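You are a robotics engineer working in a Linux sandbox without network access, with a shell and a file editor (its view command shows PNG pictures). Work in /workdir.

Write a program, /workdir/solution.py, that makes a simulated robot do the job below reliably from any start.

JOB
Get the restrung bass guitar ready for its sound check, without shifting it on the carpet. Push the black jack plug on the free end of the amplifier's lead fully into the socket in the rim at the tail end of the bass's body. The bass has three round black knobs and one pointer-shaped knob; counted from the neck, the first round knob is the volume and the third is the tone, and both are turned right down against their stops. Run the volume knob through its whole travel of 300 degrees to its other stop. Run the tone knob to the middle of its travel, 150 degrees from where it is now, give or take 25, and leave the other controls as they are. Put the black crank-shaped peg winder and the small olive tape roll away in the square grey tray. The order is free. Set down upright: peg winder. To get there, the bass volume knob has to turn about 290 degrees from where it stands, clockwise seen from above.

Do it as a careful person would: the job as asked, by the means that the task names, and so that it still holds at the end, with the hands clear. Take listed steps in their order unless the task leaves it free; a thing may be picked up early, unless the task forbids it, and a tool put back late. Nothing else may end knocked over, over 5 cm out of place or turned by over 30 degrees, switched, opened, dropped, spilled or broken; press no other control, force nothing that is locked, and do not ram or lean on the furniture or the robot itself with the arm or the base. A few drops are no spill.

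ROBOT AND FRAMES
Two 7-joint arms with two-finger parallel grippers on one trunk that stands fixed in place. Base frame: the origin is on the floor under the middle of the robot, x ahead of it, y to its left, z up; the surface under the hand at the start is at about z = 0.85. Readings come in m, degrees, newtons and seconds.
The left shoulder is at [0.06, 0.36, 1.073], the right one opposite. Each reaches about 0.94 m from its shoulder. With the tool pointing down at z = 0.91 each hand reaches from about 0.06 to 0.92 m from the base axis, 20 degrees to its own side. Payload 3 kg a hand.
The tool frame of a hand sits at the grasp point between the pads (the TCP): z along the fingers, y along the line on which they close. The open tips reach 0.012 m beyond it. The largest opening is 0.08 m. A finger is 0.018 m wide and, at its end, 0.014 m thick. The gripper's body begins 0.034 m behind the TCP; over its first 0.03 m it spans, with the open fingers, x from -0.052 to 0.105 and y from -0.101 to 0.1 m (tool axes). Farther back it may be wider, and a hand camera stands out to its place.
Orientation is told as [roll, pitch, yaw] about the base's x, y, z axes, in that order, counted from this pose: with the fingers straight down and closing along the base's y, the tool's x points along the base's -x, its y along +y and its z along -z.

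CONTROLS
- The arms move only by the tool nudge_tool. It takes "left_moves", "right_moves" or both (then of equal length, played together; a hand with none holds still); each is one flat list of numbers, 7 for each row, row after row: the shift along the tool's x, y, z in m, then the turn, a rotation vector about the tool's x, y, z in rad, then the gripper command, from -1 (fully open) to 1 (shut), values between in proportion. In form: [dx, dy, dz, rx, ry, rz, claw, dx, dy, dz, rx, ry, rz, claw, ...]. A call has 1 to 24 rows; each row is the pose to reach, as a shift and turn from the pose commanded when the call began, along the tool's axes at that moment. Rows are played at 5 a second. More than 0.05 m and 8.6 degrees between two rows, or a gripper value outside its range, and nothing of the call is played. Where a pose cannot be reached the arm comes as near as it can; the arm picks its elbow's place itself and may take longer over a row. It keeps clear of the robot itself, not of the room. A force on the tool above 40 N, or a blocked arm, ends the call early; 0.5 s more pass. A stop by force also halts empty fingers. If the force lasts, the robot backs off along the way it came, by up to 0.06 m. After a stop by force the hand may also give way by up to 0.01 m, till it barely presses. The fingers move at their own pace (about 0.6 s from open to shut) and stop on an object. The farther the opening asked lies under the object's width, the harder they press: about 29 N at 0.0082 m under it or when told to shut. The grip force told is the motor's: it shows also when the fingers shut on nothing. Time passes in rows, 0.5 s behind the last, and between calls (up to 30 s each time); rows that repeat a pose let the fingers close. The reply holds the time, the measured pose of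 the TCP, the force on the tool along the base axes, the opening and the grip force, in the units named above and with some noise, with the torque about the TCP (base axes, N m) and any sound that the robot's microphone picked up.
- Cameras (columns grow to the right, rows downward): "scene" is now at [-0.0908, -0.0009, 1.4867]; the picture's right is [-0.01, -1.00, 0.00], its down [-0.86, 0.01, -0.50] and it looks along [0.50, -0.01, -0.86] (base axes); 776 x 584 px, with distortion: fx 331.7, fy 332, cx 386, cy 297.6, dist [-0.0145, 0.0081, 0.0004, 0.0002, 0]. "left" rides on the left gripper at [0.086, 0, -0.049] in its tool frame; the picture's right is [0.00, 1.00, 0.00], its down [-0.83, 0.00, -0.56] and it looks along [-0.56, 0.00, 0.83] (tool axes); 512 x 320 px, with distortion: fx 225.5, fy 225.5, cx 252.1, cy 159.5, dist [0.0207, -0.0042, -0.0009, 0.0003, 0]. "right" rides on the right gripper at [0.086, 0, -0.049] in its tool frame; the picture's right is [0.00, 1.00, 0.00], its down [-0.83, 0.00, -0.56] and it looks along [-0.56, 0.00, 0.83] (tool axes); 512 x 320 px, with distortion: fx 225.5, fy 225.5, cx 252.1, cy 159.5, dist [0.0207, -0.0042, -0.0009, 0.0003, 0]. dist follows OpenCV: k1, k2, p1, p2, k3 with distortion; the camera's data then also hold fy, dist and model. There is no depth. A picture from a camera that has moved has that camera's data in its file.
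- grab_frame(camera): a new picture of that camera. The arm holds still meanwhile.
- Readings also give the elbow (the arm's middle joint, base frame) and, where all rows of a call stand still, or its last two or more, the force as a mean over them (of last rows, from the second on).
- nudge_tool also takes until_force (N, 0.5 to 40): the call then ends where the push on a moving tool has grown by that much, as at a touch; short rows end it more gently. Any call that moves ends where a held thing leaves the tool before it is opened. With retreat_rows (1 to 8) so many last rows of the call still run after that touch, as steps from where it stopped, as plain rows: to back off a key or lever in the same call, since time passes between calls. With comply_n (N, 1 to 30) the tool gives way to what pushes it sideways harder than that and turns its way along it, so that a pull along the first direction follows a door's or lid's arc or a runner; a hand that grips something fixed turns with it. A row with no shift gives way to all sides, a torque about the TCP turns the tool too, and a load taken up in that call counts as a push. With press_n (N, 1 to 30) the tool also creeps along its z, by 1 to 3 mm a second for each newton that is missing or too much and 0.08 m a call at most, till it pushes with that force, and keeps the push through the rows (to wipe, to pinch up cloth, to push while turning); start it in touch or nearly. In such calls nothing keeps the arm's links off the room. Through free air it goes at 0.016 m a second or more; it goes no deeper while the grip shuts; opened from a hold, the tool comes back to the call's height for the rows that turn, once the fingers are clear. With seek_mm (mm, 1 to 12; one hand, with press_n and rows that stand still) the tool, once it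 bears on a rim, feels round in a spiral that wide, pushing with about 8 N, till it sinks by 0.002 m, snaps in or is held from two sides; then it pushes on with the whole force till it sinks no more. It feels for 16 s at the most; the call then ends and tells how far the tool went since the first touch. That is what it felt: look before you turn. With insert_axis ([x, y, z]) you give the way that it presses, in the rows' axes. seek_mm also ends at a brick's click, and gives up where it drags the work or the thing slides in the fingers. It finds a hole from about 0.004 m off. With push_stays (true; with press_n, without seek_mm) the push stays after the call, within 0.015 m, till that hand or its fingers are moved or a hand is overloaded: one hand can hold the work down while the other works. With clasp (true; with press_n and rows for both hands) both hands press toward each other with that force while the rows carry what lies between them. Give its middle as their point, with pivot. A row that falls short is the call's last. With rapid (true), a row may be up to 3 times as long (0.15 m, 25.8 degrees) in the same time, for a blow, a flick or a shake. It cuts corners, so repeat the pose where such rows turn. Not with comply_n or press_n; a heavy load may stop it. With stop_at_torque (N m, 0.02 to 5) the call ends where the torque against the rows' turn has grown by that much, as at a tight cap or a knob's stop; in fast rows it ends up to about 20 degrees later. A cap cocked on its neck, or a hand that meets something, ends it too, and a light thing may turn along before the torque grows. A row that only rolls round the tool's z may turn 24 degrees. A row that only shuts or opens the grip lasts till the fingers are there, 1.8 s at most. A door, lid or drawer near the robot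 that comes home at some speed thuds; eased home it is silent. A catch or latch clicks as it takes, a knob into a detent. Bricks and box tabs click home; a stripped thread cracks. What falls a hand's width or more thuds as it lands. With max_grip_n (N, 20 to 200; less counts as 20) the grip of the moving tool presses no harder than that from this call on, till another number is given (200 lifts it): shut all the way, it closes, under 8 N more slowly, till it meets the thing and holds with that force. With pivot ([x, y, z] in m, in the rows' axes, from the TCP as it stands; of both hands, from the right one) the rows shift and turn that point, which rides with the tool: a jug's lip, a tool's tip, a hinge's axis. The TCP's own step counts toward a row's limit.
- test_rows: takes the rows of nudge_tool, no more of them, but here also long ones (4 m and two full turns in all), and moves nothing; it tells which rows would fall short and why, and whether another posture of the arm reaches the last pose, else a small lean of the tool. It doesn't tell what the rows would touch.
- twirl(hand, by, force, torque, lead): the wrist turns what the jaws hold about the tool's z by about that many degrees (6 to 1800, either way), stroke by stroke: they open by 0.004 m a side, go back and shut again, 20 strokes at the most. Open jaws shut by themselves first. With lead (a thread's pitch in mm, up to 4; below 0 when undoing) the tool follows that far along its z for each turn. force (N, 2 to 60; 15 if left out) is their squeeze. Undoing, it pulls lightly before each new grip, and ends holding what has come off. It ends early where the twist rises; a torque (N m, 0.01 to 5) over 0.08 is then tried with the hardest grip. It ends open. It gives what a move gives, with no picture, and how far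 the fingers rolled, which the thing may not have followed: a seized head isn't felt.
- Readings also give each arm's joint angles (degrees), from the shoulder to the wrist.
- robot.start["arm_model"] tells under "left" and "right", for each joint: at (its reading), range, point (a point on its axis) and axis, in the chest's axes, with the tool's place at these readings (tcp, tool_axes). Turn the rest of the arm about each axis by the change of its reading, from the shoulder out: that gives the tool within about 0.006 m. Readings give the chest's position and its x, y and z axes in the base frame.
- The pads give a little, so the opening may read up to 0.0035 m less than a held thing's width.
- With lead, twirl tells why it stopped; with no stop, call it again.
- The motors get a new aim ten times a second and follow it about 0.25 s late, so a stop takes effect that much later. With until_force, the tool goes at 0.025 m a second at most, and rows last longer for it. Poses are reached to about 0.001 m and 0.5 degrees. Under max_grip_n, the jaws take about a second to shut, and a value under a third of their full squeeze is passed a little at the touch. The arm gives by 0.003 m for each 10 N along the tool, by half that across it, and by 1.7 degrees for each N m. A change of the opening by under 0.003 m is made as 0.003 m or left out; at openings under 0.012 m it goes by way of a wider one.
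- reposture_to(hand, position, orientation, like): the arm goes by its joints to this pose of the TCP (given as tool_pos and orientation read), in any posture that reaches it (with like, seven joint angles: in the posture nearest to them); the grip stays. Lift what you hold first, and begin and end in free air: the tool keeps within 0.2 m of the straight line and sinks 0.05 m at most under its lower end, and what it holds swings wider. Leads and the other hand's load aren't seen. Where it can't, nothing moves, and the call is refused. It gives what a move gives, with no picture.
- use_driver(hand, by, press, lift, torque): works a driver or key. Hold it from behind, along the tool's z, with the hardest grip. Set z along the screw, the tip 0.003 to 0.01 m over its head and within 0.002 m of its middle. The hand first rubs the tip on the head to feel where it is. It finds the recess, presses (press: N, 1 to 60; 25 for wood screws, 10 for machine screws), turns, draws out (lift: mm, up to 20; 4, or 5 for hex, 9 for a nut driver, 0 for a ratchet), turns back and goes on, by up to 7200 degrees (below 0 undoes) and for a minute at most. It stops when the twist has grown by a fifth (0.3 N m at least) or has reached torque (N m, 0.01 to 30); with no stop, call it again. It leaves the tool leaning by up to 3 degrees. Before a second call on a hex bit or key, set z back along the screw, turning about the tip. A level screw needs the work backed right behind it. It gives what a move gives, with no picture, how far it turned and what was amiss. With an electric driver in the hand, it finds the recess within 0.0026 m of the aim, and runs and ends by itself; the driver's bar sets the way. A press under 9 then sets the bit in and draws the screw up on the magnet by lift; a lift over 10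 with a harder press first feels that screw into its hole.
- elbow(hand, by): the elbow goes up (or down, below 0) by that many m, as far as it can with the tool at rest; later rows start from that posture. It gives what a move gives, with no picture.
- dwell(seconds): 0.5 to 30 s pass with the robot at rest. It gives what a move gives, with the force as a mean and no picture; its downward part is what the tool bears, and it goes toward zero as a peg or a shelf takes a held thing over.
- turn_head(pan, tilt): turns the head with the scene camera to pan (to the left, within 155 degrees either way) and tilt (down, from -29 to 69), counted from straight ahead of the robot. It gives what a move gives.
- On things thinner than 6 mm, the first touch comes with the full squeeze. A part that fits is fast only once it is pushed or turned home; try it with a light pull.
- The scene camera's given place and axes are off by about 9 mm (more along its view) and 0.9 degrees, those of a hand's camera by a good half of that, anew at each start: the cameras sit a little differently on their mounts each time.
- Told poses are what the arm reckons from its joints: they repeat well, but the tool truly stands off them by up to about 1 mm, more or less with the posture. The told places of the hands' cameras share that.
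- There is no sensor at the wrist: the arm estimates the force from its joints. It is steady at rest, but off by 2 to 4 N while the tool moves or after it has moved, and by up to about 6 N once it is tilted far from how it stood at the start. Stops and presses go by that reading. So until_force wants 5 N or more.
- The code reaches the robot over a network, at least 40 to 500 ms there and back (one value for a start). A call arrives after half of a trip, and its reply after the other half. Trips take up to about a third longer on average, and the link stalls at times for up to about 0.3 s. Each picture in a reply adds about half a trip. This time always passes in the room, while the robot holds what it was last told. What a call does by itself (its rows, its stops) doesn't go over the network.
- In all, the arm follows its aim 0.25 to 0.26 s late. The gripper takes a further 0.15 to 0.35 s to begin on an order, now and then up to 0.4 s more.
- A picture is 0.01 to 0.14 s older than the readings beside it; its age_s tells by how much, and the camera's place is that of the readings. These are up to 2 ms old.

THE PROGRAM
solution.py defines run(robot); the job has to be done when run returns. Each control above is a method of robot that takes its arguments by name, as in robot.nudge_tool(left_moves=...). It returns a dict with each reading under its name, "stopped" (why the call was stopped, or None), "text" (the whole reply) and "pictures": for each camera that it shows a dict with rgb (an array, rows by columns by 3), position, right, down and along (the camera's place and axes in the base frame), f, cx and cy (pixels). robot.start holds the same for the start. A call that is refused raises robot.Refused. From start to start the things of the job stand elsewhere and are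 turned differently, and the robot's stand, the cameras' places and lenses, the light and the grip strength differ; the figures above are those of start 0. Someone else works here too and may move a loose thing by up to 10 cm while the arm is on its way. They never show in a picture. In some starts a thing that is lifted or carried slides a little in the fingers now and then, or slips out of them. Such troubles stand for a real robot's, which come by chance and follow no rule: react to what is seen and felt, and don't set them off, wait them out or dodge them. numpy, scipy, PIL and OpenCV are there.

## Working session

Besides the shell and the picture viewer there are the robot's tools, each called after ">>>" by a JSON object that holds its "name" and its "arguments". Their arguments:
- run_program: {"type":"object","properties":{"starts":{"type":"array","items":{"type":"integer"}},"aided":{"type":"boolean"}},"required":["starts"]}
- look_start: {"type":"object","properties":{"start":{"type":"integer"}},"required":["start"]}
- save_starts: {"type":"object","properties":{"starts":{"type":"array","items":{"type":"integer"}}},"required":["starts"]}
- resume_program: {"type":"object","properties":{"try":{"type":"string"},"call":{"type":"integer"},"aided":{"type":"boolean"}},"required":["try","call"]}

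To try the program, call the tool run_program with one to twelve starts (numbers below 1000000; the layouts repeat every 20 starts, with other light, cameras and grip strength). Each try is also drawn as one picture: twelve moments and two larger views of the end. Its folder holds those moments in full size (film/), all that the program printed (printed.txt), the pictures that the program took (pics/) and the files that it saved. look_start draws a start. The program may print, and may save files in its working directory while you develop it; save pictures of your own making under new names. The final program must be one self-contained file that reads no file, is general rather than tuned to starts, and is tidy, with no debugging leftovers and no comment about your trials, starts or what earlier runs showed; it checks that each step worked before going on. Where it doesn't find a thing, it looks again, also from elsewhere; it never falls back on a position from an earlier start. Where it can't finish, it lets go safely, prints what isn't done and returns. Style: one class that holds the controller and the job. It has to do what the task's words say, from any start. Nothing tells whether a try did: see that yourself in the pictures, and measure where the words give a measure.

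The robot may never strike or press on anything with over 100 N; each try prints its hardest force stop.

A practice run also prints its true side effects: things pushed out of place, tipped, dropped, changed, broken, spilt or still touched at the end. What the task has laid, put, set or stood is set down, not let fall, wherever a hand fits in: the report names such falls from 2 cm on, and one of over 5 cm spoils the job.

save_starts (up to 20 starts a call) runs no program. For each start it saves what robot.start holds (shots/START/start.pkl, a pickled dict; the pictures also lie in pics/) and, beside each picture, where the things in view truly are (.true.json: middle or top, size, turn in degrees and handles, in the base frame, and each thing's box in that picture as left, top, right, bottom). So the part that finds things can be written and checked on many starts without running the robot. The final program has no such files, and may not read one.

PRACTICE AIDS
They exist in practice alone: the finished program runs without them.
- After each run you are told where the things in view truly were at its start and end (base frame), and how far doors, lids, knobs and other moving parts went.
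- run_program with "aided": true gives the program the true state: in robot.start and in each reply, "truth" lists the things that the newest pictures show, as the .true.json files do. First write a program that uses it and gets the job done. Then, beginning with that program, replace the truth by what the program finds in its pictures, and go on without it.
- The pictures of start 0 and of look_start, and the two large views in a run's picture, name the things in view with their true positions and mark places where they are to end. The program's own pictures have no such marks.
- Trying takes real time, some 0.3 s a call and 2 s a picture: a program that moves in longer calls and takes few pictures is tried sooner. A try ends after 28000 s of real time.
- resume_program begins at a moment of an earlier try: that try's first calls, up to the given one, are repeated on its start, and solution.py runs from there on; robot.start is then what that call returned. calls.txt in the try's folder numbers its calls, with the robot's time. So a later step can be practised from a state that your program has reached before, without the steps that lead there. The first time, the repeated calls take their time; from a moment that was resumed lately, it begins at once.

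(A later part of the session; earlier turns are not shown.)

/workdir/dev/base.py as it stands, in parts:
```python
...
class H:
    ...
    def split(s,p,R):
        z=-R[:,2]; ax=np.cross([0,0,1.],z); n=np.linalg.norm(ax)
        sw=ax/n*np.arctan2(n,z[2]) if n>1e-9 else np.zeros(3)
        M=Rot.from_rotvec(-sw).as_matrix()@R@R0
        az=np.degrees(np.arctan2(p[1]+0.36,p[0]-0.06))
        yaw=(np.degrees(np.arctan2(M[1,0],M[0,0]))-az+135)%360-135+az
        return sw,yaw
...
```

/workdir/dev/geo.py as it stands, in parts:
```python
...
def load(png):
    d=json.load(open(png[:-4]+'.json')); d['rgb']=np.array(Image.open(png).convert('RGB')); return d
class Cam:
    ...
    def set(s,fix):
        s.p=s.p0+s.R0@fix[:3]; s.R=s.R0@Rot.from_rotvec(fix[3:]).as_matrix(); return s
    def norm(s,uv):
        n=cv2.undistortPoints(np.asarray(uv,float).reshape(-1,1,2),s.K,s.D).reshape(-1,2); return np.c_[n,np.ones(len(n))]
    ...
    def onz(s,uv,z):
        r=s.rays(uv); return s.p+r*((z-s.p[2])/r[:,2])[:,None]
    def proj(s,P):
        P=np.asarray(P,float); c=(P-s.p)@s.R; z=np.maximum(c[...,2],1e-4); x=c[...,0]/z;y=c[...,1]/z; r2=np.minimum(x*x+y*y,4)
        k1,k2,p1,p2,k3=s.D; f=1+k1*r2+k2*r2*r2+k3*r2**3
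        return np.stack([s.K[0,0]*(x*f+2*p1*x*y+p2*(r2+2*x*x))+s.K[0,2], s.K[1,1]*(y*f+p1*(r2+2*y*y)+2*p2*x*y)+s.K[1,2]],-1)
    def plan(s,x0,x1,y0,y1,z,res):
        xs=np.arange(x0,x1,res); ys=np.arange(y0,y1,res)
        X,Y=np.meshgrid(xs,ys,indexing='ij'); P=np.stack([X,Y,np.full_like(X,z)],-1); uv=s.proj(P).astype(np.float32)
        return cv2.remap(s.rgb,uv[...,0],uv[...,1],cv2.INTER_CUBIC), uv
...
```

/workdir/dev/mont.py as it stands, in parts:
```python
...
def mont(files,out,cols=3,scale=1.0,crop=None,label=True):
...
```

```bash
cd /workdir; cat dev/base.py dev/geo.py dev/cal0.py; cat solution.py | tail -70
```

```text
import numpy as np, time, os, pickle
from scipy.spatial.transform import Rotation as Rot
R0=np.diag([-1.,1,-1])
def ori(roll=0,pitch=0,yaw=0):
    return Rot.from_euler('xyz',[roll,pitch,yaw],degrees=True).as_matrix()@R0
class H:
    def __init__(s,robot):
        s.r=robot; s.last=robot.start; s.claw={'left':-1,'right':-1}; s.n=0
    def pose(s,h='right'):
        return np.array(s.last[h+'_tool_pos']), ori(*s.last[h+'_orientation'])
    def show(s,tag,h='right'):
        d=s.last
        print(tag,'t',d['clock'],d[h+'_tool_pos'],d[h+'_orientation'],'F',d[h+'_contact_force'],'M',d[h+'_moment'],'gap',d[h+'_finger_gap'],d[h+'_grasp_force'],'q',d[h+'_joint angles'],'stop',d['stopped'],list(d.get('pictures',{})))
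    def split(s,p,R):
        z=-R[:,2]; ax=np.cross([0,0,1.],z); n=np.linalg.norm(ax)
        sw=ax/n*np.arctan2(n,z[2]) if n>1e-9 else np.zeros(3)
        M=Rot.from_rotvec(-sw).as_matrix()@R@R0
        az=np.degrees(np.arctan2(p[1]+0.36,p[0]-0.06))
        yaw=(np.degrees(np.arctan2(M[1,0],M[0,0]))-az+135)%360-135+az
        return sw,yaw
    def go(s,p,R=None,h='right',claw=None,step=0.045,turn=7.5,hold=0,**kw):
        for _ in range(6):
            p0,Rc=s.pose(h); p=np.array(p,float)
            Rt=Rc if R is None else R
            s0,y0=s.split(p0,Rc); s1,y1=s.split(p,Rt)
            n=max(1,int(np.ceil(max(np.linalg.norm(p-p0)/step,np.hypot(y1-y0,np.degrees(np.linalg.norm(s1-s0)))/turn))))
            if claw is not None: s.claw[h]=claw
            rows=[]
            m=min(n,22-hold)
            for i in list(range(1,m+1))+[m]*hold:
                t=i/n; Ri=Rot.from_rotvec(s0+t*(s1-s0)).as_matrix()@ori(0,0,y0+t*(y1-y0))
                rows+=list(Rc.T@(p-p0)*t)+list(Rot.from_matrix(Rc.T@Ri).as_rotvec())+[s.claw[h]]
            s.last=s.r.nudge_tool(**{h+'_moves':[float(x) for x in rows]},**kw)
            s.extra()
            if m==n or s.last['stopped']: break
        return s.last
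    def extra(s):
        for l in s.last['text'].split('\n'):
            if not l.startswith(('clock','left_','right_','chest','head pan','right joints allow','left joints allow')): print('   >>',l)
    def grab(s,cam,name=None):
        t=time.time()
        r=s.r.grab_frame(camera=cam)
        s.last={**s.last,**r}
        pic=r['pictures'][cam]
        if name: pickle.dump(dict(pic=pic,read={k:v for k,v in r.items() if k!='pictures'}),open(name+'.pkl','wb'))
        return pic
    def truth(s,name):
        return [t for t in s.r.start['truth'] if t['name']==name and 'centre' in t][0]
import numpy as np, cv2, json, glob, pickle
from PIL import Image
from scipy.spatial.transform import Rotation as Rot
from scipy.optimize import least_squares
def load(png):
    d=json.load(open(png[:-4]+'.json')); d['rgb']=np.array(Image.open(png).convert('RGB')); return d
class Cam:
    def __init__(s,pic,fix=np.zeros(6)):
        s.rgb=pic['rgb']; A=np.array([pic['right'],pic['down'],pic['along']],float).T
        u,_,vt=np.linalg.svd(A); s.R0=u@vt; s.p0=np.array(pic['position'],float)
        s.K=np.array([[pic['f'],0,pic['cx']],[0,pic.get('fy',pic['f']),pic['cy']],[0,0,1.]]); s.D=np.array(pic.get('dist',[0]*5),float)
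        s.set(fix)
    def set(s,fix):
        s.p=s.p0+s.R0@fix[:3]; s.R=s.R0@Rot.from_rotvec(fix[3:]).as_matrix(); return s
    def norm(s,uv):
        n=cv2.undistortPoints(np.asarray(uv,float).reshape(-1,1,2),s.K,s.D).reshape(-1,2); return np.c_[n,np.ones(len(n))]
    def rays(s,uv):
        r=s.norm(uv)@s.R.T; return r/np.linalg.norm(r,axis=1,keepdims=True)
    def onz(s,uv,z):
        r=s.rays(uv); return s.p+r*((z-s.p[2])/r[:,2])[:,None]
    def proj(s,P):
        P=np.asarray(P,float); c=(P-s.p)@s.R; z=np.maximum(c[...,2],1e-4); x=c[...,0]/z;y=c[...,1]/z; r2=np.minimum(x*x+y*y,4)
        k1,k2,p1,p2,k3=s.D; f=1+k1*r2+k2*r2*r2+k3*r2**3
        return np.stack([s.K[0,0]*(x*f+2*p1*x*y+p2*(r2+2*x*x))+s.K[0,2], s.K[1,1]*(y*f+p1*(r2+2*y*y)+2*p2*x*y)+s.K[1,2]],-1)
    def plan(s,x0,x1,y0,y1,z,res):
        xs=np.arange(x0,x1,res); ys=np.arange(y0,y1,res)
        X,Y=np.meshgrid(xs,ys,indexing='ij'); P=np.stack([X,Y,np.full_like(X,z)],-1); uv=s.proj(P).astype(np.float32)
        return cv2.remap(s.rgb,uv[...,0],uv[...,1],cv2.INTER_CUBIC), uv
def tri(cams,uvs):
    A=np.zeros((3,3));b=np.zeros(3)
    for c,uv in zip(cams,uvs):
        r=c.rays([uv])[0]; M=np.eye(3)-np.outer(r,r); A+=M;b+=M@c.p
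    P=np.linalg.solve(A,b); return P,[np.round(c.proj(P)-uv,2).tolist() for c,uv in zip(cams,uvs)]
import sys; sys.path.insert(0,'dev')
from geo import *
fs=sorted(glob.glob('runs/002_start0/pics/*_right.png'))[1:]+sorted(glob.glob('runs/003_start0/pics/*_right.png'))[1:]
cams=[Cam(load(f)) for f in fs]
sift=cv2.SIFT_create(contrastThreshold=0.01)
res=0.0007
F=[]
for c in cams:
    im,uv=c.plan(0.3,0.9,-0.85,0.0,0.85,res)
    ok=((uv[...,0]>3)&(uv[...,0]<508)&(uv[...,1]>3)&(uv[...,1]<228)).astype(np.uint8)
    g=cv2.cvtColor(im,cv2.COLOR_RGB2GRAY).astype(np.float32); g=np.log(g+10); g=np.clip((g-cv2.GaussianBlur(g,(0,0),12))*300+128,0,255).astype(np.uint8)
    k,d=sift.detectAndCompute(g,cv2.erode(ok,np.ones((15,15),np.uint8)))
    pt=np.array([q.pt for q in k]); P=np.c_[0.3+pt[:,1]*res,-0.85+pt[:,0]*res,np.full(len(pt),0.85)]
    F.append((P,d,c.proj(P)))
M=[]
for i in range(len(cams)):
  for j in range(i):
    m=cv2.BFMatcher().knnMatch(F[i][1],F[j][1],k=2)
    m=[(a.queryIdx,a.trainIdx) for a,b in m if a.distance<0.75*b.distance and np.linalg.norm(F[i][0][a.queryIdx]-F[j][0][a.trainIdx])<0.02]
    if len(m)>10:
        m=np.array(m); M.append((i,j,F[i][2][m[:,0]],F[j][2][m[:,1]]))
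print(len(M),sum(len(m[2]) for m in M))
def f(x):
    for c in cams: c.set(x[:6])
    return np.concatenate([(cams[i].onz(a,x[6])-cams[j].onz(b,x[6]))[:,:2].ravel()*1000 for i,j,a,b in M])
r=least_squares(f,np.r_[np.zeros(6),0.85],loss='cauchy',f_scale=0.5,x_scale=0.01)
print(r.x[:3]*1000,np.degrees(r.x[3:6]),r.x[6],np.median(np.abs(r.fun)))
f(r.x)
for i,j,a,b in M[:60]:
    d=(cams[i].onz(a,r.x[6])-cams[j].onz(b,r.x[6]))[:,:2]*1000
    print(i,j,len(a),np.median(d,0).round(2),np.median(np.abs(d-np.median(d,0)),0).round(2))
np.save('dev/fix0.npy',r.x[:6])
        return np.array(s.last[h+'_tool_pos']), ori(*s.last[h+'_orientation'])
    def show(s,tag,h='right'):
        d=s.last
        print(tag,'t',d['clock'],d[h+'_tool_pos'],d[h+'_orientation'],'F',d[h+'_contact_force'],'M',d[h+'_moment'],'gap',d[h+'_finger_gap'],d[h+'_grasp_force'],'q',d[h+'_joint angles'],'stop',d['stopped'],list(d.get('pictures',{})))
    def split(s,p,R):
        z=-R[:,2]; ax=np.cross([0,0,1.],z); n=np.linalg.norm(ax)
        sw=ax/n*np.arctan2(n,z[2]) if n>1e-9 else np.zeros(3)
        M=Rot.from_rotvec(-sw).as_matrix()@R@R0
        az=np.degrees(np.arctan2(p[1]+0.36,p[0]-0.06))
        yaw=(np.degrees(np.arctan2(M[1,0],M[0,0]))-az+135)%360-135+az
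        return sw,yaw
    def go(s,p,R=None,h='right',claw=None,step=0.045,turn=7.5,hold=0,**kw):
        for _ in range(6):
            p0,Rc=s.pose(h); p=np.array(p,float)
            Rt=Rc if R is None else R
            s0,y0=s.split(p0,Rc); s1,y1=s.split(p,Rt)
            n=max(1,int(np.ceil(max(np.linalg.norm(p-p0)/step,np.hypot(y1-y0,np.degrees(np.linalg.norm(s1-s0)))/turn))))
            if claw is not None: s.claw[h]=claw
            rows=[]
            m=min(n,22-hold)
            for i in list(range(1,m+1))+[m]*hold:
                t=i/n; Ri=Rot.from_rotvec(s0+t*(s1-s0)).as_matrix()@ori(0,0,y0+t*(y1-y0))
                rows+=list(Rc.T@(p-p0)*t)+list(Rot.from_matrix(Rc.T@Ri).as_rotvec())+[s.claw[h]]
            s.last=s.r.nudge_tool(**{h+'_moves':[float(x) for x in rows]},**kw)
            s.extra()
            if m==n or s.last['stopped']: break
        return s.last
    def extra(s):
        for l in s.last['text'].split('\n'):
            if not l.startswith(('clock','left_','right_','chest','head pan','right joints allow','left joints allow')): print('   >>',l)
    def grab(s,cam,name=None):
        t=time.time()
        r=s.r.grab_frame(camera=cam)
        s.last={**s.last,**r}
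        pic=r['pictures'][cam]
        if name: pickle.dump(dict(pic=pic,read={k:v for k,v in r.items() if k!='pictures'}),open(name+'.pkl','wb'))
        return pic
    def truth(s,name):
        return [t for t in s.r.start['truth'] if t['name']==name and 'centre' in t][0]
def run(robot):
    h=H(robot); import json
    def claw(g): return 1-2*g/0.08
    T={}
    def note(tr):
        for t in tr:
            if 'centre' in t: T[t['name']]=t
    note(robot.start['truth'])
    def shot(name,p,R,**kw):
        h.go(p,R,**kw); h.grab('right',name); note(h.last['truth'])
    h.go([0.42,0.3,1.28],ori(0,0,0),h='left')
    shot('s0',[0.40,-0.64,1.17],ori(0,10,0))
    shot('s1',[0.55,-0.50,1.17],ori(0,10,-70))
    shot('s2',[0.52,-0.20,1.15],ori(0,10,0))
    shot('s3',[0.55,-0.45,1.15],ori(0,15,90))
    tone=np.array(T['bass tone knob']['centre']); o=tone-[0.684,-0.187,0.898]
    shot('k0',o+[0.68,-0.14,0.97],ori(0,0,10))
    shot('k1',o+[0.68,-0.15,0.97],ori(0,0,95))
    shot('j0',o+[0.715,-0.27,0.93],ori(0,-5,140))
    shot('j1',o+[0.73,-0.285,0.905],ori(0,-15,120))
    h.go(o+[0.70,-0.3,0.99],ori(0,0,100))
    shot('p0',o+[0.58,-0.36,0.99],ori(0,10,80))
    shot('p1',o+[0.60,-0.40,0.96],ori(0,0,0))
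    w=T['peg winder']; c=np.array(w['centre']); yaw=(w['yaw']+90)%180-90
    shot('w0',[c[0],c[1],0.99],ori(0,0,0))
    shot('w1',[c[0],c[1],0.96],ori(0,0,(w['yaw']+150)%180-60))
    c=np.array(T['olive masking tape roll']['centre'])
    shot('t0',[c[0]-0.02,c[1],0.96],ori(0,0,-20))
    c=np.array(T['grey tray']['centre'])
    shot('g0',[c[0]+0.02,c[1],0.98],ori(0,0,10))
    json.dump(T,open('truth.json','w'))
```

```bash
cd /workdir; cat dev/mont.py; ls runs/008_start20 runs/008_start20/pics; cat runs/008_start20/truth.json | python3 -c "
import json,sys
T=json.load(sys.stdin)
for k,v in T.items(): print(k,{a:b for a,b in v.items() if a not in ('name','box')})
"; python3 dev/mont.py /tmp/m.png 4 0.75 runs/008_start20/pics/00[1-9]_right.png runs/008_start20/pics/01*_right.png
```

```text
import sys,glob
from PIL import Image, ImageDraw
def mont(files,out,cols=3,scale=1.0,crop=None,label=True):
    ims=[Image.open(f).convert('RGB') if isinstance(f,str) else Image.fromarray(f) for f in files]
    if crop: ims=[i.crop(crop) for i in ims]
    ims=[i.resize((int(i.width*scale),int(i.height*scale)),Image.LANCZOS) for i in ims]
    w=max(i.width for i in ims);h=max(i.height for i in ims)
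    im=Image.new('RGB',(w*cols,h*((len(ims)+cols-1)//cols)))
    for k,i in enumerate(ims):
        if label: ImageDraw.Draw(i).text((2,2),'/'.join(files[k].split('/')[-3::2]) if isinstance(files[k],str) else str(k),fill=(255,255,0))
        im.paste(i,((k%cols)*w,(k//cols)*h))
    im.save(out)
if __name__=='__main__':
    mont(sys.argv[4:],sys.argv[1],int(sys.argv[2]),float(sys.argv[3]))
runs/008_start20:
calls.txt
film
film.png
g0.pkl
j0.pkl
j1.pkl
k0.pkl
k1.pkl
p0.pkl
p1.pkl
pics
printed.txt
s0.pkl
s1.pkl
s2.pkl
s3.pkl
solution.py
t0.pkl
truth.json
w0.pkl
w1.pkl

runs/008_start20/pics:
000_left.json
000_left.png
000_right.json
000_right.png
000_scene.json
000_scene.png
003_right.json
003_right.png
006_right.json
006_right.png
008_right.json
008_right.png
011_right.json
011_right.png
013_right.json
013_right.png
016_right.json
016_right.png
018_right.json
018_right.png
020_right.json
020_right.png
024_right.json
024_right.png
027_right.json
027_right.png
029_right.json
029_right.png
031_right.json
031_right.png
034_right.json
034_right.png
036_right.json
036_right.png
black jack plug {'centre': [0.583, -0.4, 0.856], 'size': [0.012, 0.012, 0.034], 'yaw': -90.0, 'tilt': 90, 'foot_top_z': [0.85, 0.863]}
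bass guitar {'centre': [0.566, 0.244, 0.911], 'size': [0.812, 0.06, 0.956], 'yaw': 38.0, 'tilt': 93, 'foot_top_z': [0.834, 0.988]}
bass volume knob {'centre': [0.675, -0.101, 0.904], 'handles': [[0.675, -0.102, 0.906]], 'moves': 'turns', 'axis': [0.0, 0.08, -1.0], 'pivot': [0.675, -0.101, 0.897], 'now': 0.0, 'shut_open': [0.0, 300.0]}
bass tone knob {'centre': [0.684, -0.187, 0.898], 'handles': [[0.684, -0.187, 0.899]], 'moves': 'turns', 'axis': [0.0, 0.08, -1.0], 'pivot': [0.684, -0.187, 0.89], 'now': 0.0, 'shut_open': [0.0, 300.0]}
peg winder {'centre': [0.498, -0.457, 0.887], 'size': [0.044, 0.014, 0.074], 'yaw': -111.0, 'tilt': 0, 'foot_top_z': [0.85, 0.924]}
olive masking tape roll {'centre': [0.561, -0.729, 0.859], 'size': [0.027, 0.027, 0.018], 'yaw': 15.0, 'tilt': 0, 'foot_top_z': [0.85, 0.868]}
bass boost knob {'centre': [0.684, -0.144, 0.901], 'handles': [[0.684, -0.145, 0.903]], 'moves': 'turns', 'axis': [0.0, 0.08, -1.0], 'pivot': [0.684, -0.144, 0.894], 'now': 20.0, 'shut_open': [0.0, 300.0]}
grey tray {'centre': [0.38, -0.478, 0.862], 'size': [0.11, 0.1, 0.025], 'yaw': -26.0, 'tilt': 0, 'foot_top_z': [0.85, 0.875]}
green guitar pick {'centre': [0.93, 0.034, 1.006], 'size': [0.03, 0.024, 0.001], 'yaw': -70.0, 'tilt': 0, 'foot_top_z': [1.005, 1.006]}
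filter pointer knob {'centre': [0.668, -0.225, 0.894], 'handles': [[0.666, -0.226, 0.896]], 'moves': 'turns', 'axis': [0.0, 0.08, -1.0], 'pivot': [0.666, -0.225, 0.887], 'now': 135.0, 'shut_open': [0.0, 150.0]}
purple guitar pick {'centre': [0.943, 0.008, 1.007], 'size': [0.03, 0.024, 0.001], 'yaw': -90.0, 'tilt': 4, 'foot_top_z': [1.005, 1.008]}
steel pin {'centre': [0.936, 0.086, 1.01], 'size': [0.022, 0.003, 0.003], 'yaw': -85.0, 'tilt': 0, 'foot_top_z': [1.009, 1.012]}
yoghurt cup {'centre': [0.47, 0.35, 0.877], 'size': [0.065, 0.062, 0.053], 'yaw': -90.0, 'tilt': 0, 'foot_top_z': [0.85, 0.904]}
black guitar pick {'centre': [0.949, 0.026, 1.006], 'size': [0.03, 0.024, 0.001], 'yaw': 110.0, 'tilt': 0, 'foot_top_z': [1.005, 1.006]}
toggle switch nut {'centre': [0.95, 0.092, 1.011], 'size': [0.012, 0.012, 0.002], 'yaw': -95.0, 'tilt': 0, 'foot_top_z': [1.01, 1.012]}
pot nut spanner {'centre': [0.58, -0.575, 0.851], 'size': [0.12, 0.022, 0.003], 'yaw': -88.0, 'tilt': 0, 'foot_top_z': [0.85, 0.853]}
white guitar pick {'centre': [0.628, -0.605, 0.851], 'size': [0.03, 0.024, 0.001], 'yaw': -85.0, 'tilt': 0, 'foot_top_z': [0.85, 0.851]}
orange guitar pick {'centre': [0.628, -0.565, 0.851], 'size': [0.03, 0.024, 0.001], 'yaw': -121.0, 'tilt': 0, 'foot_top_z': [0.85, 0.851]}
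silver jack plug {'centre': [0.808, -0.576, 1.053], 'size': [0.012, 0.012, 0.034], 'yaw': -90.0, 'tilt': 90, 'foot_top_z': [1.047, 1.059]}
amplifier volume knob {'centre': [0.82, -0.622, 1.053], 'handles': [[0.818, -0.622, 1.053]], 'moves': 'turns', 'axis': [1.0, 0.0, 0.0], 'pivot': [0.828, -0.622, 1.053], 'now': 0.0, 'shut_open': [0.0, 300.0]}
instrument lead {'centre': [0.654, -0.419, 0.886], 'corners': [[0.791, -0.576, 1.053], [0.615, -0.256, 0.853], [0.526, -0.306, 0.853], [0.745, -0.572, 1.002]], 'top_z': 1.053}
plastic template {'centre': [0.408, -0.24, 0.731], 'size': [0.073, 0.072, 0.002], 'yaw': -90.0, 'tilt': 0, 'foot_top_z': [0.73, 0.732]}
white plastic strip {'centre': [0.378, -0.164, 0.73], 'size': [0.065, 0.028, 0.001], 'yaw': -90.0, 'tilt': 0, 'foot_top_z': [0.73, 0.731]}
preamp switch {'centre': [0.654, -0.058, 0.908], 'handles': [[0.655, -0.059, 0.911]], 'moves': 'turns', 'axis': [0.01, 1.0, 0.08], 'pivot': [0.652, -0.058, 0.903], 'now': 22.0, 'shut_open': [-22.0, 22.0]}
copper desoldering braid {'centre': [0.843, -0.029, 0.853], 'corners': [[0.899, -0.041, 0.877], [0.835, 0.011, 0.851], [0.804, -0.021, 0.851], [0.836, -0.055, 0.851]], 'top_z': 0.877}
contact cleaner spray button {'centre': [0.929, -0.114, 0.974], 'handles': [[0.929, -0.114, 0.98]], 'moves': 'slides', 'axis': [0.0, 0.0, -1.0], 'now': -0.0, 'shut_open': [0.0, 0.003]}
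contact cleaner can {'centre': [0.929, -0.114, 0.907], 'size': [0.053, 0.053, 0.115], 'yaw': -70.0, 'tilt': 0, 'foot_top_z': [0.85, 0.965]}
solder spool {'centre': [0.836, 0.058, 0.874], 'size': [0.077, 0.06, 0.048], 'yaw': -10.0, 'tilt': 0, 'foot_top_z': [0.85, 0.898]}
desoldering wick spool {'centre': [0.924, -0.046, 0.867], 'size': [0.05, 0.05, 0.033], 'yaw': 40.0, 'tilt': 0, 'foot_top_z': [0.85, 0.883]}
wood chip {'centre': [0.506, -0.3, 0.851], 'size': [0.005, 0.003, 0.001], 'yaw': -43.0, 'tilt': 0, 'foot_top_z': [0.85, 0.851]}
soldering jig {'centre': [0.64, -0.88, 0.864], 'size': [0.1, 0.07, 0.029], 'yaw': -75.0, 'tilt': 0, 'foot_top_z': [0.85, 0.879]}
steel bridge plate {'centre': [0.745, -0.89, 0.857], 'size': [0.08, 0.048, 0.015], 'yaw': -98.0, 'tilt': 0, 'foot_top_z': [0.85, 0.865]}
brass wire brush {'centre': [0.48, -1.005, 0.861], 'size': [0.21, 0.022, 0.023], 'yaw': -90.0, 'tilt': 0, 'foot_top_z': [0.85, 0.873]}
```

View /workdir/start0/pics/000_scene.png

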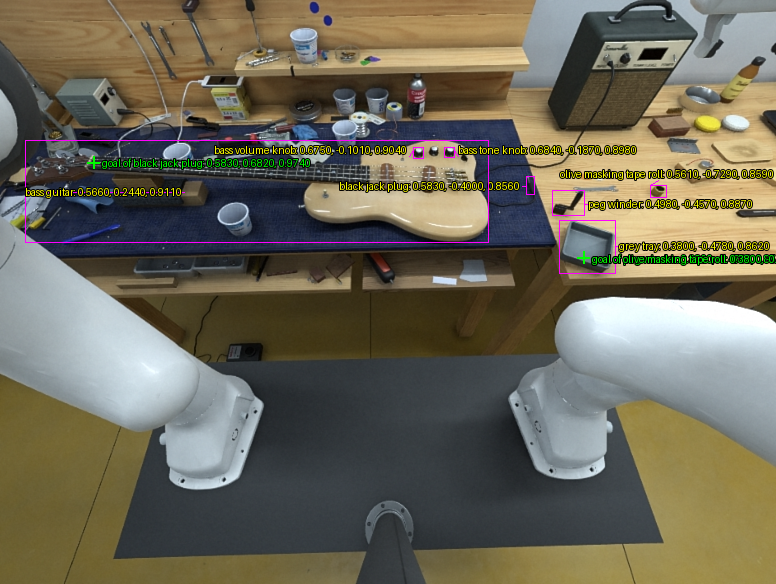

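View /tmp/m.png

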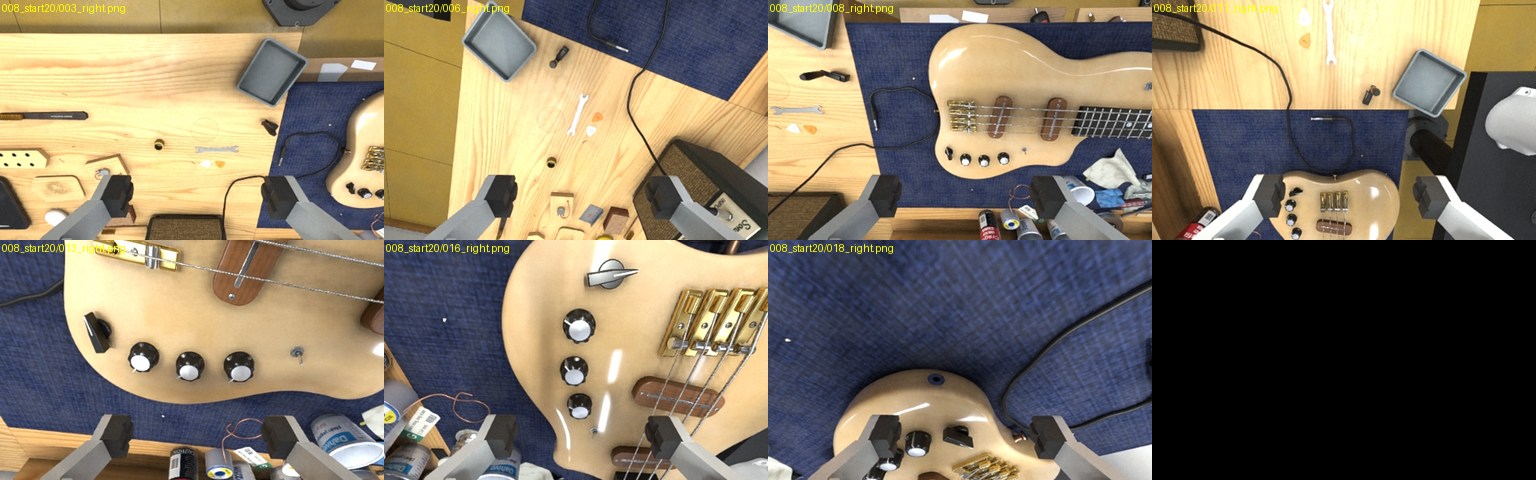

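```bash
cd /workdir; cat > dev/ds.py <<'E'
import glob,pickle,json,numpy as np
RUNS={int(r.split('start')[1]):r for r in glob.glob('/workdir/runs/00[89]_start*')}
def pic(s,n): return pickle.load(open(f'{RUNS[s]}/{n}.pkl','rb'))['pic']
def truth(s): return json.load(open(f'{RUNS[s]}/truth.json'))
E
python3 - <<'E'
import sys; sys.path.insert(0,'dev')
from ds import *
for s in sorted(RUNS):
    T=truth(s); o=np.array(T['bass tone knob']['centre'])-[0.684,-0.187,0.898]
    f=lambda n:(np.round(np.array(T[n]['centre'])[:2],3).tolist(),T[n].get('yaw'))
    g=lambda n:np.round((np.array(T[n]['centre'])-o)[:2],3).tolist()
    print(s,o[:2].round(3),'W',*f('peg winder'),'T',f('olive masking tape roll')[0],'G',*f('grey tray'),'| rel',g('peg winder'),g('olive masking tape roll'),g('grey tray'),'plug',g('black jack plug'))
E
```

```text
20 [0. 0.] W [0.498, -0.457] -111.0 T [0.561, -0.729] G [0.38, -0.478] -26.0 | rel [0.498, -0.457] [0.561, -0.729] [0.38, -0.478] plug [0.583, -0.4]
21 [0.   0.05] W [0.512, -0.539] 160.0 T [0.609, -0.44] G [0.361, -0.426] -16.0 | rel [0.512, -0.589] [0.609, -0.49] [0.361, -0.476] plug [0.583, -0.4]
22 [0.05 0.  ] W [0.516, -0.648] -163.0 T [0.401, -0.727] G [0.485, -0.537] 37.0 | rel [0.466, -0.648] [0.351, -0.727] [0.435, -0.537] plug [0.583, -0.4]
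23 [0.   0.05] W [0.458, -0.418] 8.0 T [0.59, -0.652] G [0.388, -0.522] -80.0 | rel [0.458, -0.468] [0.59, -0.702] [0.388, -0.572] plug [0.583, -0.4]
24 [0.05 0.  ] W [0.408, -0.469] -141.0 T [0.451, -0.77] G [0.466, -0.603] 130.0 | rel [0.358, -0.469] [0.401, -0.77] [0.416, -0.603] plug [0.583, -0.4]
25 [0.05 0.05] W [0.42, -0.411] -122.0 T [0.483, -0.668] G [0.583, -0.695] -89.0 | rel [0.37, -0.461] [0.433, -0.718] [0.533, -0.745] plug [0.583, -0.4]
26 [0.05 0.  ] W [0.5, -0.444] 60.0 T [0.66, -0.655] G [0.404, -0.719] -150.0 | rel [0.45, -0.444] [0.61, -0.655] [0.354, -0.719] plug [0.583, -0.4]
27 [0.05 0.  ] W [0.527, -0.46] -123.0 T [0.786, -0.748] G [0.5, -0.775] -170.0 | rel [0.477, -0.46] [0.736, -0.748] [0.45, -0.775] plug [0.583, -0.4]
28 [0. 0.] W [0.662, -0.442] 68.0 T [0.54, -0.62] G [0.455, -0.724] -27.0 | rel [0.662, -0.442] [0.54, -0.62] [0.455, -0.724] plug [0.583, -0.4]
29 [0.05 0.  ] W [0.697, -0.486] 5.0 T [0.477, -0.469] G [0.403, -0.74] 148.0 | rel [0.647, -0.486] [0.427, -0.469] [0.353, -0.74] plug [0.583, -0.4]
30 [0.  0.1] W [0.47, -0.578] -96.0 T [0.388, -0.684] G [0.503, -0.688] -162.0 | rel [0.47, -0.678] [0.388, -0.784] [0.503, -0.788] plug [0.583, -0.4]
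31 [0. 0.] W [0.374, -0.674] -13.0 T [0.445, -0.743] G [0.416, -0.532] 92.0 | rel [0.374, -0.674] [0.445, -0.743] [0.416, -0.532] plug [0.583, -0.4]
32 [0.  0.1] W [0.443, -0.644] 81.0 T [0.341, -0.716] G [0.356, -0.457] 69.0 | rel [0.443, -0.744] [0.341, -0.816] [0.356, -0.557] plug [0.583, -0.4]
33 [0.   0.05] W [0.621, -0.468] -178.0 T [0.527, -0.789] G [0.373, -0.644] -136.0 | rel [0.621, -0.518] [0.527, -0.839] [0.373, -0.694] plug [0.583, -0.4]
34 [-0.05 -0.05] W [0.492, -0.665] -176.0 T [0.415, -0.738] G [0.412, -0.557] -123.0 | rel [0.542, -0.615] [0.465, -0.688] [0.462, -0.507] plug [0.583, -0.4]
35 [-0.05  0.05] W [0.607, -0.551] -91.0 T [0.336, -0.791] G [0.434, -0.553] -99.0 | rel [0.657, -0.601] [0.386, -0.841] [0.484, -0.603] plug [0.583, -0.4]
36 [0.1 0. ] W [0.683, -0.487] 39.0 T [0.441, -0.68] G [0.469, -0.537] 24.0 | rel [0.583, -0.487] [0.341, -0.68] [0.369, -0.537] plug [0.583, -0.4]
37 [0.   0.05] W [0.676, -0.621] 160.0 T [0.555, -0.843] G [0.497, -0.695] -80.0 | rel [0.676, -0.671] [0.555, -0.893] [0.497, -0.745] plug [0.583, -0.4]
38 [0. 0.] W [0.619, -0.671] -109.0 T [0.767, -0.668] G [0.464, -0.646] -6.0 | rel [0.619, -0.671] [0.767, -0.668] [0.464, -0.646] plug [0.583, -0.4]
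39 [0.05 0.05] W [0.573, -0.687] 166.0 T [0.584, -0.726] G [0.405, -0.536] -32.0 | rel [0.523, -0.737] [0.534, -0.776] [0.355, -0.586] plug [0.583, -0.4]
```

```bash
cd /workdir; python3 - <<'E'
import sys; sys.path.insert(0,'dev')
from ds import *; from mont import mont
ims=[]
for s in (21,28,38,39):
    for n in ('w0','w1','t0','g0'): ims.append(pic(s,n)['rgb'])
mont(ims,'/tmp/m.png',4,0.9)
E
```

```text
(no output)
```

View /tmp/m.png

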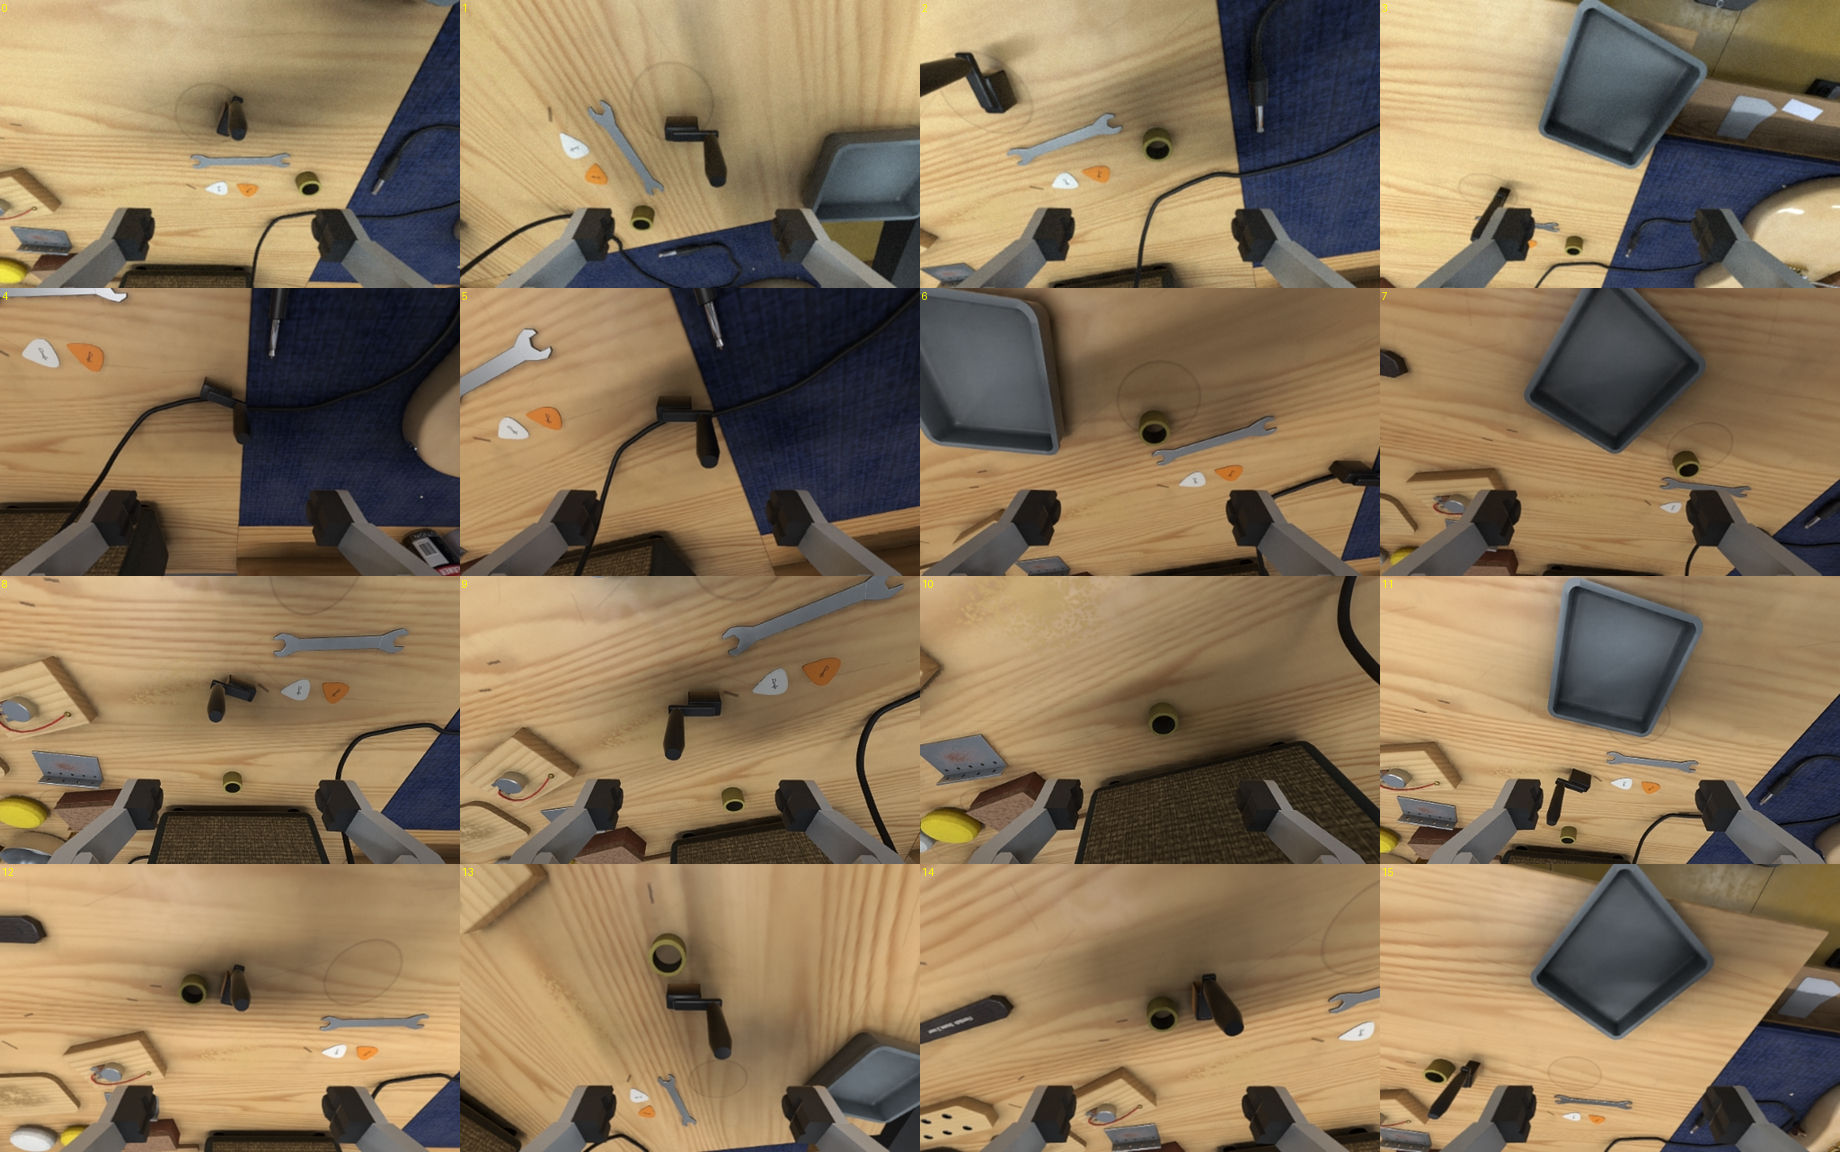

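```bash
cd /workdir; cat > dev/cal1.py <<'E'
import sys,time; sys.path.insert(0,'dev')
from geo import *; from ds import *
sift=cv2.SIFT_create(nfeatures=1500,contrastThreshold=0.01)
def feats(c):
    d=(c.p[2]-0.85); res=max(0.0005,d/225*0.7)
    m=c.onz([[256,150]],0.85)[0]; h=260*res
    x0,y0=m[0]-h,m[1]-h
    im,uv=c.plan(x0,x0+2*h,y0,y0+2*h,0.85,res)
    ok=((uv[...,0]>3)&(uv[...,0]<508)&(uv[...,1]>3)&(uv[...,1]<228)).astype(np.uint8)
    g=cv2.cvtColor(im,cv2.COLOR_RGB2GRAY).astype(np.float32); g=np.log(g+10); g=np.clip((g-cv2.GaussianBlur(g,(0,0),12))*300+128,0,255).astype(np.uint8)
    k,d=sift.detectAndCompute(g,cv2.erode(ok,np.ones((15,15),np.uint8)))
    pt=np.array([q.pt for q in k])-0.25; P=np.c_[x0+pt[:,1]*res,y0+pt[:,0]*res,np.full(len(pt),0.85)]
    return P,d,c.proj(P)
def calib(cams,F,zs=0.001):
    M=[]
    for i in range(len(cams)):
      for j in range(i):
        m=cv2.BFMatcher().knnMatch(F[i][1],F[j][1],k=2)
        m=[(a.queryIdx,a.trainIdx) for a,b in m if a.distance<0.8*b.distance and np.linalg.norm(F[i][0][a.queryIdx]-F[j][0][a.trainIdx])<0.025]
        if len(m)>6:
            m=np.array(m); M.append((i,j,F[i][2][m[:,0]],F[j][2][m[:,1]]))
    def f(x):
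        for c in cams: c.set(x[:6])
        return np.concatenate([(cams[i].onz(a,x[6])-cams[j].onz(b,x[6]))[:,:2].ravel()*1000 for i,j,a,b in M]+[np.repeat((x[6]-0.85)/zs*0.3,20)])
    x=np.r_[np.zeros(6),0.85]
    for sc in (3,1,0.5):
        r=least_squares(f,x,loss='cauchy',f_scale=sc,x_scale=0.01); x=r.x
    return x,sum(len(m[2]) for m in M),np.median(np.abs(r.fun))
if __name__=='__main__':
    N='s0 s1 s2 s3 k0 k1 j0 j1 p0 p1 w0 w1 t0 g0'.split(); out={}
    for s in sorted(RUNS):
        cams=[Cam(pic(s,n)) for n in N]; t=time.time(); F=[feats(c) for c in cams]; t1=time.time()
        a,na,ra=calib(cams[:4],F[:4]); t2=time.time(); b,nb,rb=calib(cams,F,0.01); out[s]=b
        u=lambda x:np.r_[x[:3]*1000,np.degrees(x[3:6]),(x[6]-0.85)*1000].round(2).tolist()
        print(s,u(b),nb,round(rb,2),'| d4',np.round(np.subtract(u(a),u(b)),1).tolist(),na,round(ra,2),round(t1-t,1),round(t2-t1,1),round(time.time()-t2,1))
    pickle.dump(out,open('dev/fixes.pkl','wb'))
E
python3 dev/cal1.py
```

```text
20 [-4.46, -0.85, -5.49, 0.24, -0.34, -0.19, -1.24] 3596 0.27 | d4 [1.1, 1.5, -1.2, 0.1, -0.1, -0.0, 1.4] 441 0.26 1.1 0.1 1.3
21 [-3.26, 1.03, -3.2, -0.04, 0.01, -0.2, 0.47] 537 0.45 | d4 [1.2, 1.6, -0.8, 0.2, -0.1, -0.1, -0.4] 87 0.74 1.1 0.1 1.1
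22 [1.61, 0.54, -0.06, -0.26, 0.43, 0.01, 0.65] 3081 0.4 | d4 [0.7, 1.3, -0.5, 0.2, -0.1, -0.1, 0.5] 510 0.29 1.0 0.1 1.3
23 [5.23, -3.61, 4.44, -0.7, 0.1, 0.51, 1.37] 2597 0.26 | d4 [0.5, -0.3, 0.5, 0.0, -0.1, 0.0, -1.6] 343 0.31 1.0 0.1 1.2
24 [-1.25, 6.21, -1.43, 0.25, 0.07, -0.16, -0.44] 1836 0.27 | d4 [0.3, 0.8, -0.6, 0.1, -0.0, -0.0, 0.3] 355 0.38 1.0 0.1 1.2
25 [-2.41, -5.27, -1.6, -0.58, 0.44, 0.05, -0.95] 1302 0.29 | d4 [0.2, 0.4, -1.4, -0.0, 0.0, -0.0, 1.0] 175 0.47 1.1 0.1 1.2
26 [-0.62, -2.45, 9.6, 0.43, 0.55, -0.87, -0.25] 4342 0.21 | d4 [0.5, 0.5, -0.4, 0.1, -0.1, -0.0, 0.0] 581 0.21 1.1 0.1 1.3
27 [-1.64, 7.89, 5.2, -0.34, -0.15, -0.19, 0.72] 1327 0.33 | d4 [0.5, 0.3, 0.8, 0.1, -0.1, -0.1, -0.7] 148 0.41 1.2 0.1 1.2
28 [1.9, 4.94, 2.79, -0.25, -0.18, 0.04, 0.18] 4105 0.31 | d4 [0.9, 1.8, -0.2, 0.2, -0.1, -0.2, -0.2] 488 0.27 1.1 0.1 1.5
29 [2.52, 0.67, -0.9, 0.04, 0.04, 0.47, -0.22] 4725 0.22 | d4 [0.5, 0.6, 0.1, 0.1, -0.1, 0.0, -0.2] 760 0.23 1.0 0.1 1.4
30 [-0.37, -1.94, 0.25, 0.3, 0.29, -0.27, 0.99] 1056 0.24 | d4 [0.6, -0.3, 0.2, 0.0, -0.1, 0.0, -0.9] 118 0.41 1.0 0.1 1.1
31 [6.03, 0.24, 1.19, -0.01, 0.3, 0.13, -0.32] 1353 0.3 | d4 [1.1, 0.7, -0.6, 0.1, -0.1, 0.0, 0.4] 269 0.41 1.2 0.1 1.4
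32 [-1.21, 4.76, -1.8, -0.41, -0.28, -0.0, 1.22] 286 0.46 | d4 [0.5, 0.2, 0.1, 0.1, -0.1, 0.0, -1.2] 59 0.44 1.2 0.1 1.0
33 [2.5, -2.13, 4.51, 0.2, -0.75, 0.03, 1.87] 1853 0.29 | d4 [-0.2, -1.4, 1.5, -0.1, 0.0, -0.0, -2.3] 304 0.37 1.1 0.1 1.2
34 [-3.02, 0.44, 9.6, -0.41, 0.05, -0.28, 0.78] 3207 0.31 | d4 [1.0, 0.5, 0.1, 0.1, -0.1, -0.0, -0.8] 727 0.24 1.2 0.1 1.5
35 [-3.74, -1.88, 8.29, -0.56, -0.34, -0.12, -1.05] 1385 0.25 | d4 [-0.2, -0.2, -1.1, -0.1, 0.0, 0.0, 0.9] 215 0.36 1.3 0.1 1.2
36 [1.79, -5.79, -9.08, 0.29, -0.06, 0.33, -1.98] 2458 0.33 | d4 [0.6, 2.3, -1.6, 0.2, -0.0, -0.1, 2.0] 297 0.32 1.2 0.1 1.4
37 [-1.51, 1.03, -7.53, 0.05, 0.15, -0.26, -1.53] 2881 0.39 | d4 [0.8, 2.1, -1.7, 0.1, -0.1, 0.0, 1.8] 476 0.3 1.1 0.1 1.4
38 [-6.69, 2.84, -6.36, -0.04, -0.19, -0.15, 0.11] 3813 0.22 | d4 [1.2, 0.1, 0.0, 0.0, -0.1, -0.0, -0.5] 755 0.18 1.1 0.1 1.4
39 [-6.98, -2.68, 1.93, -0.03, 0.32, -0.24, 0.42] 2336 0.23 | d4 [0.3, -1.5, 0.9, -0.2, -0.0, 0.0, -0.9] 373 0.32 1.1 0.1 1.0
```

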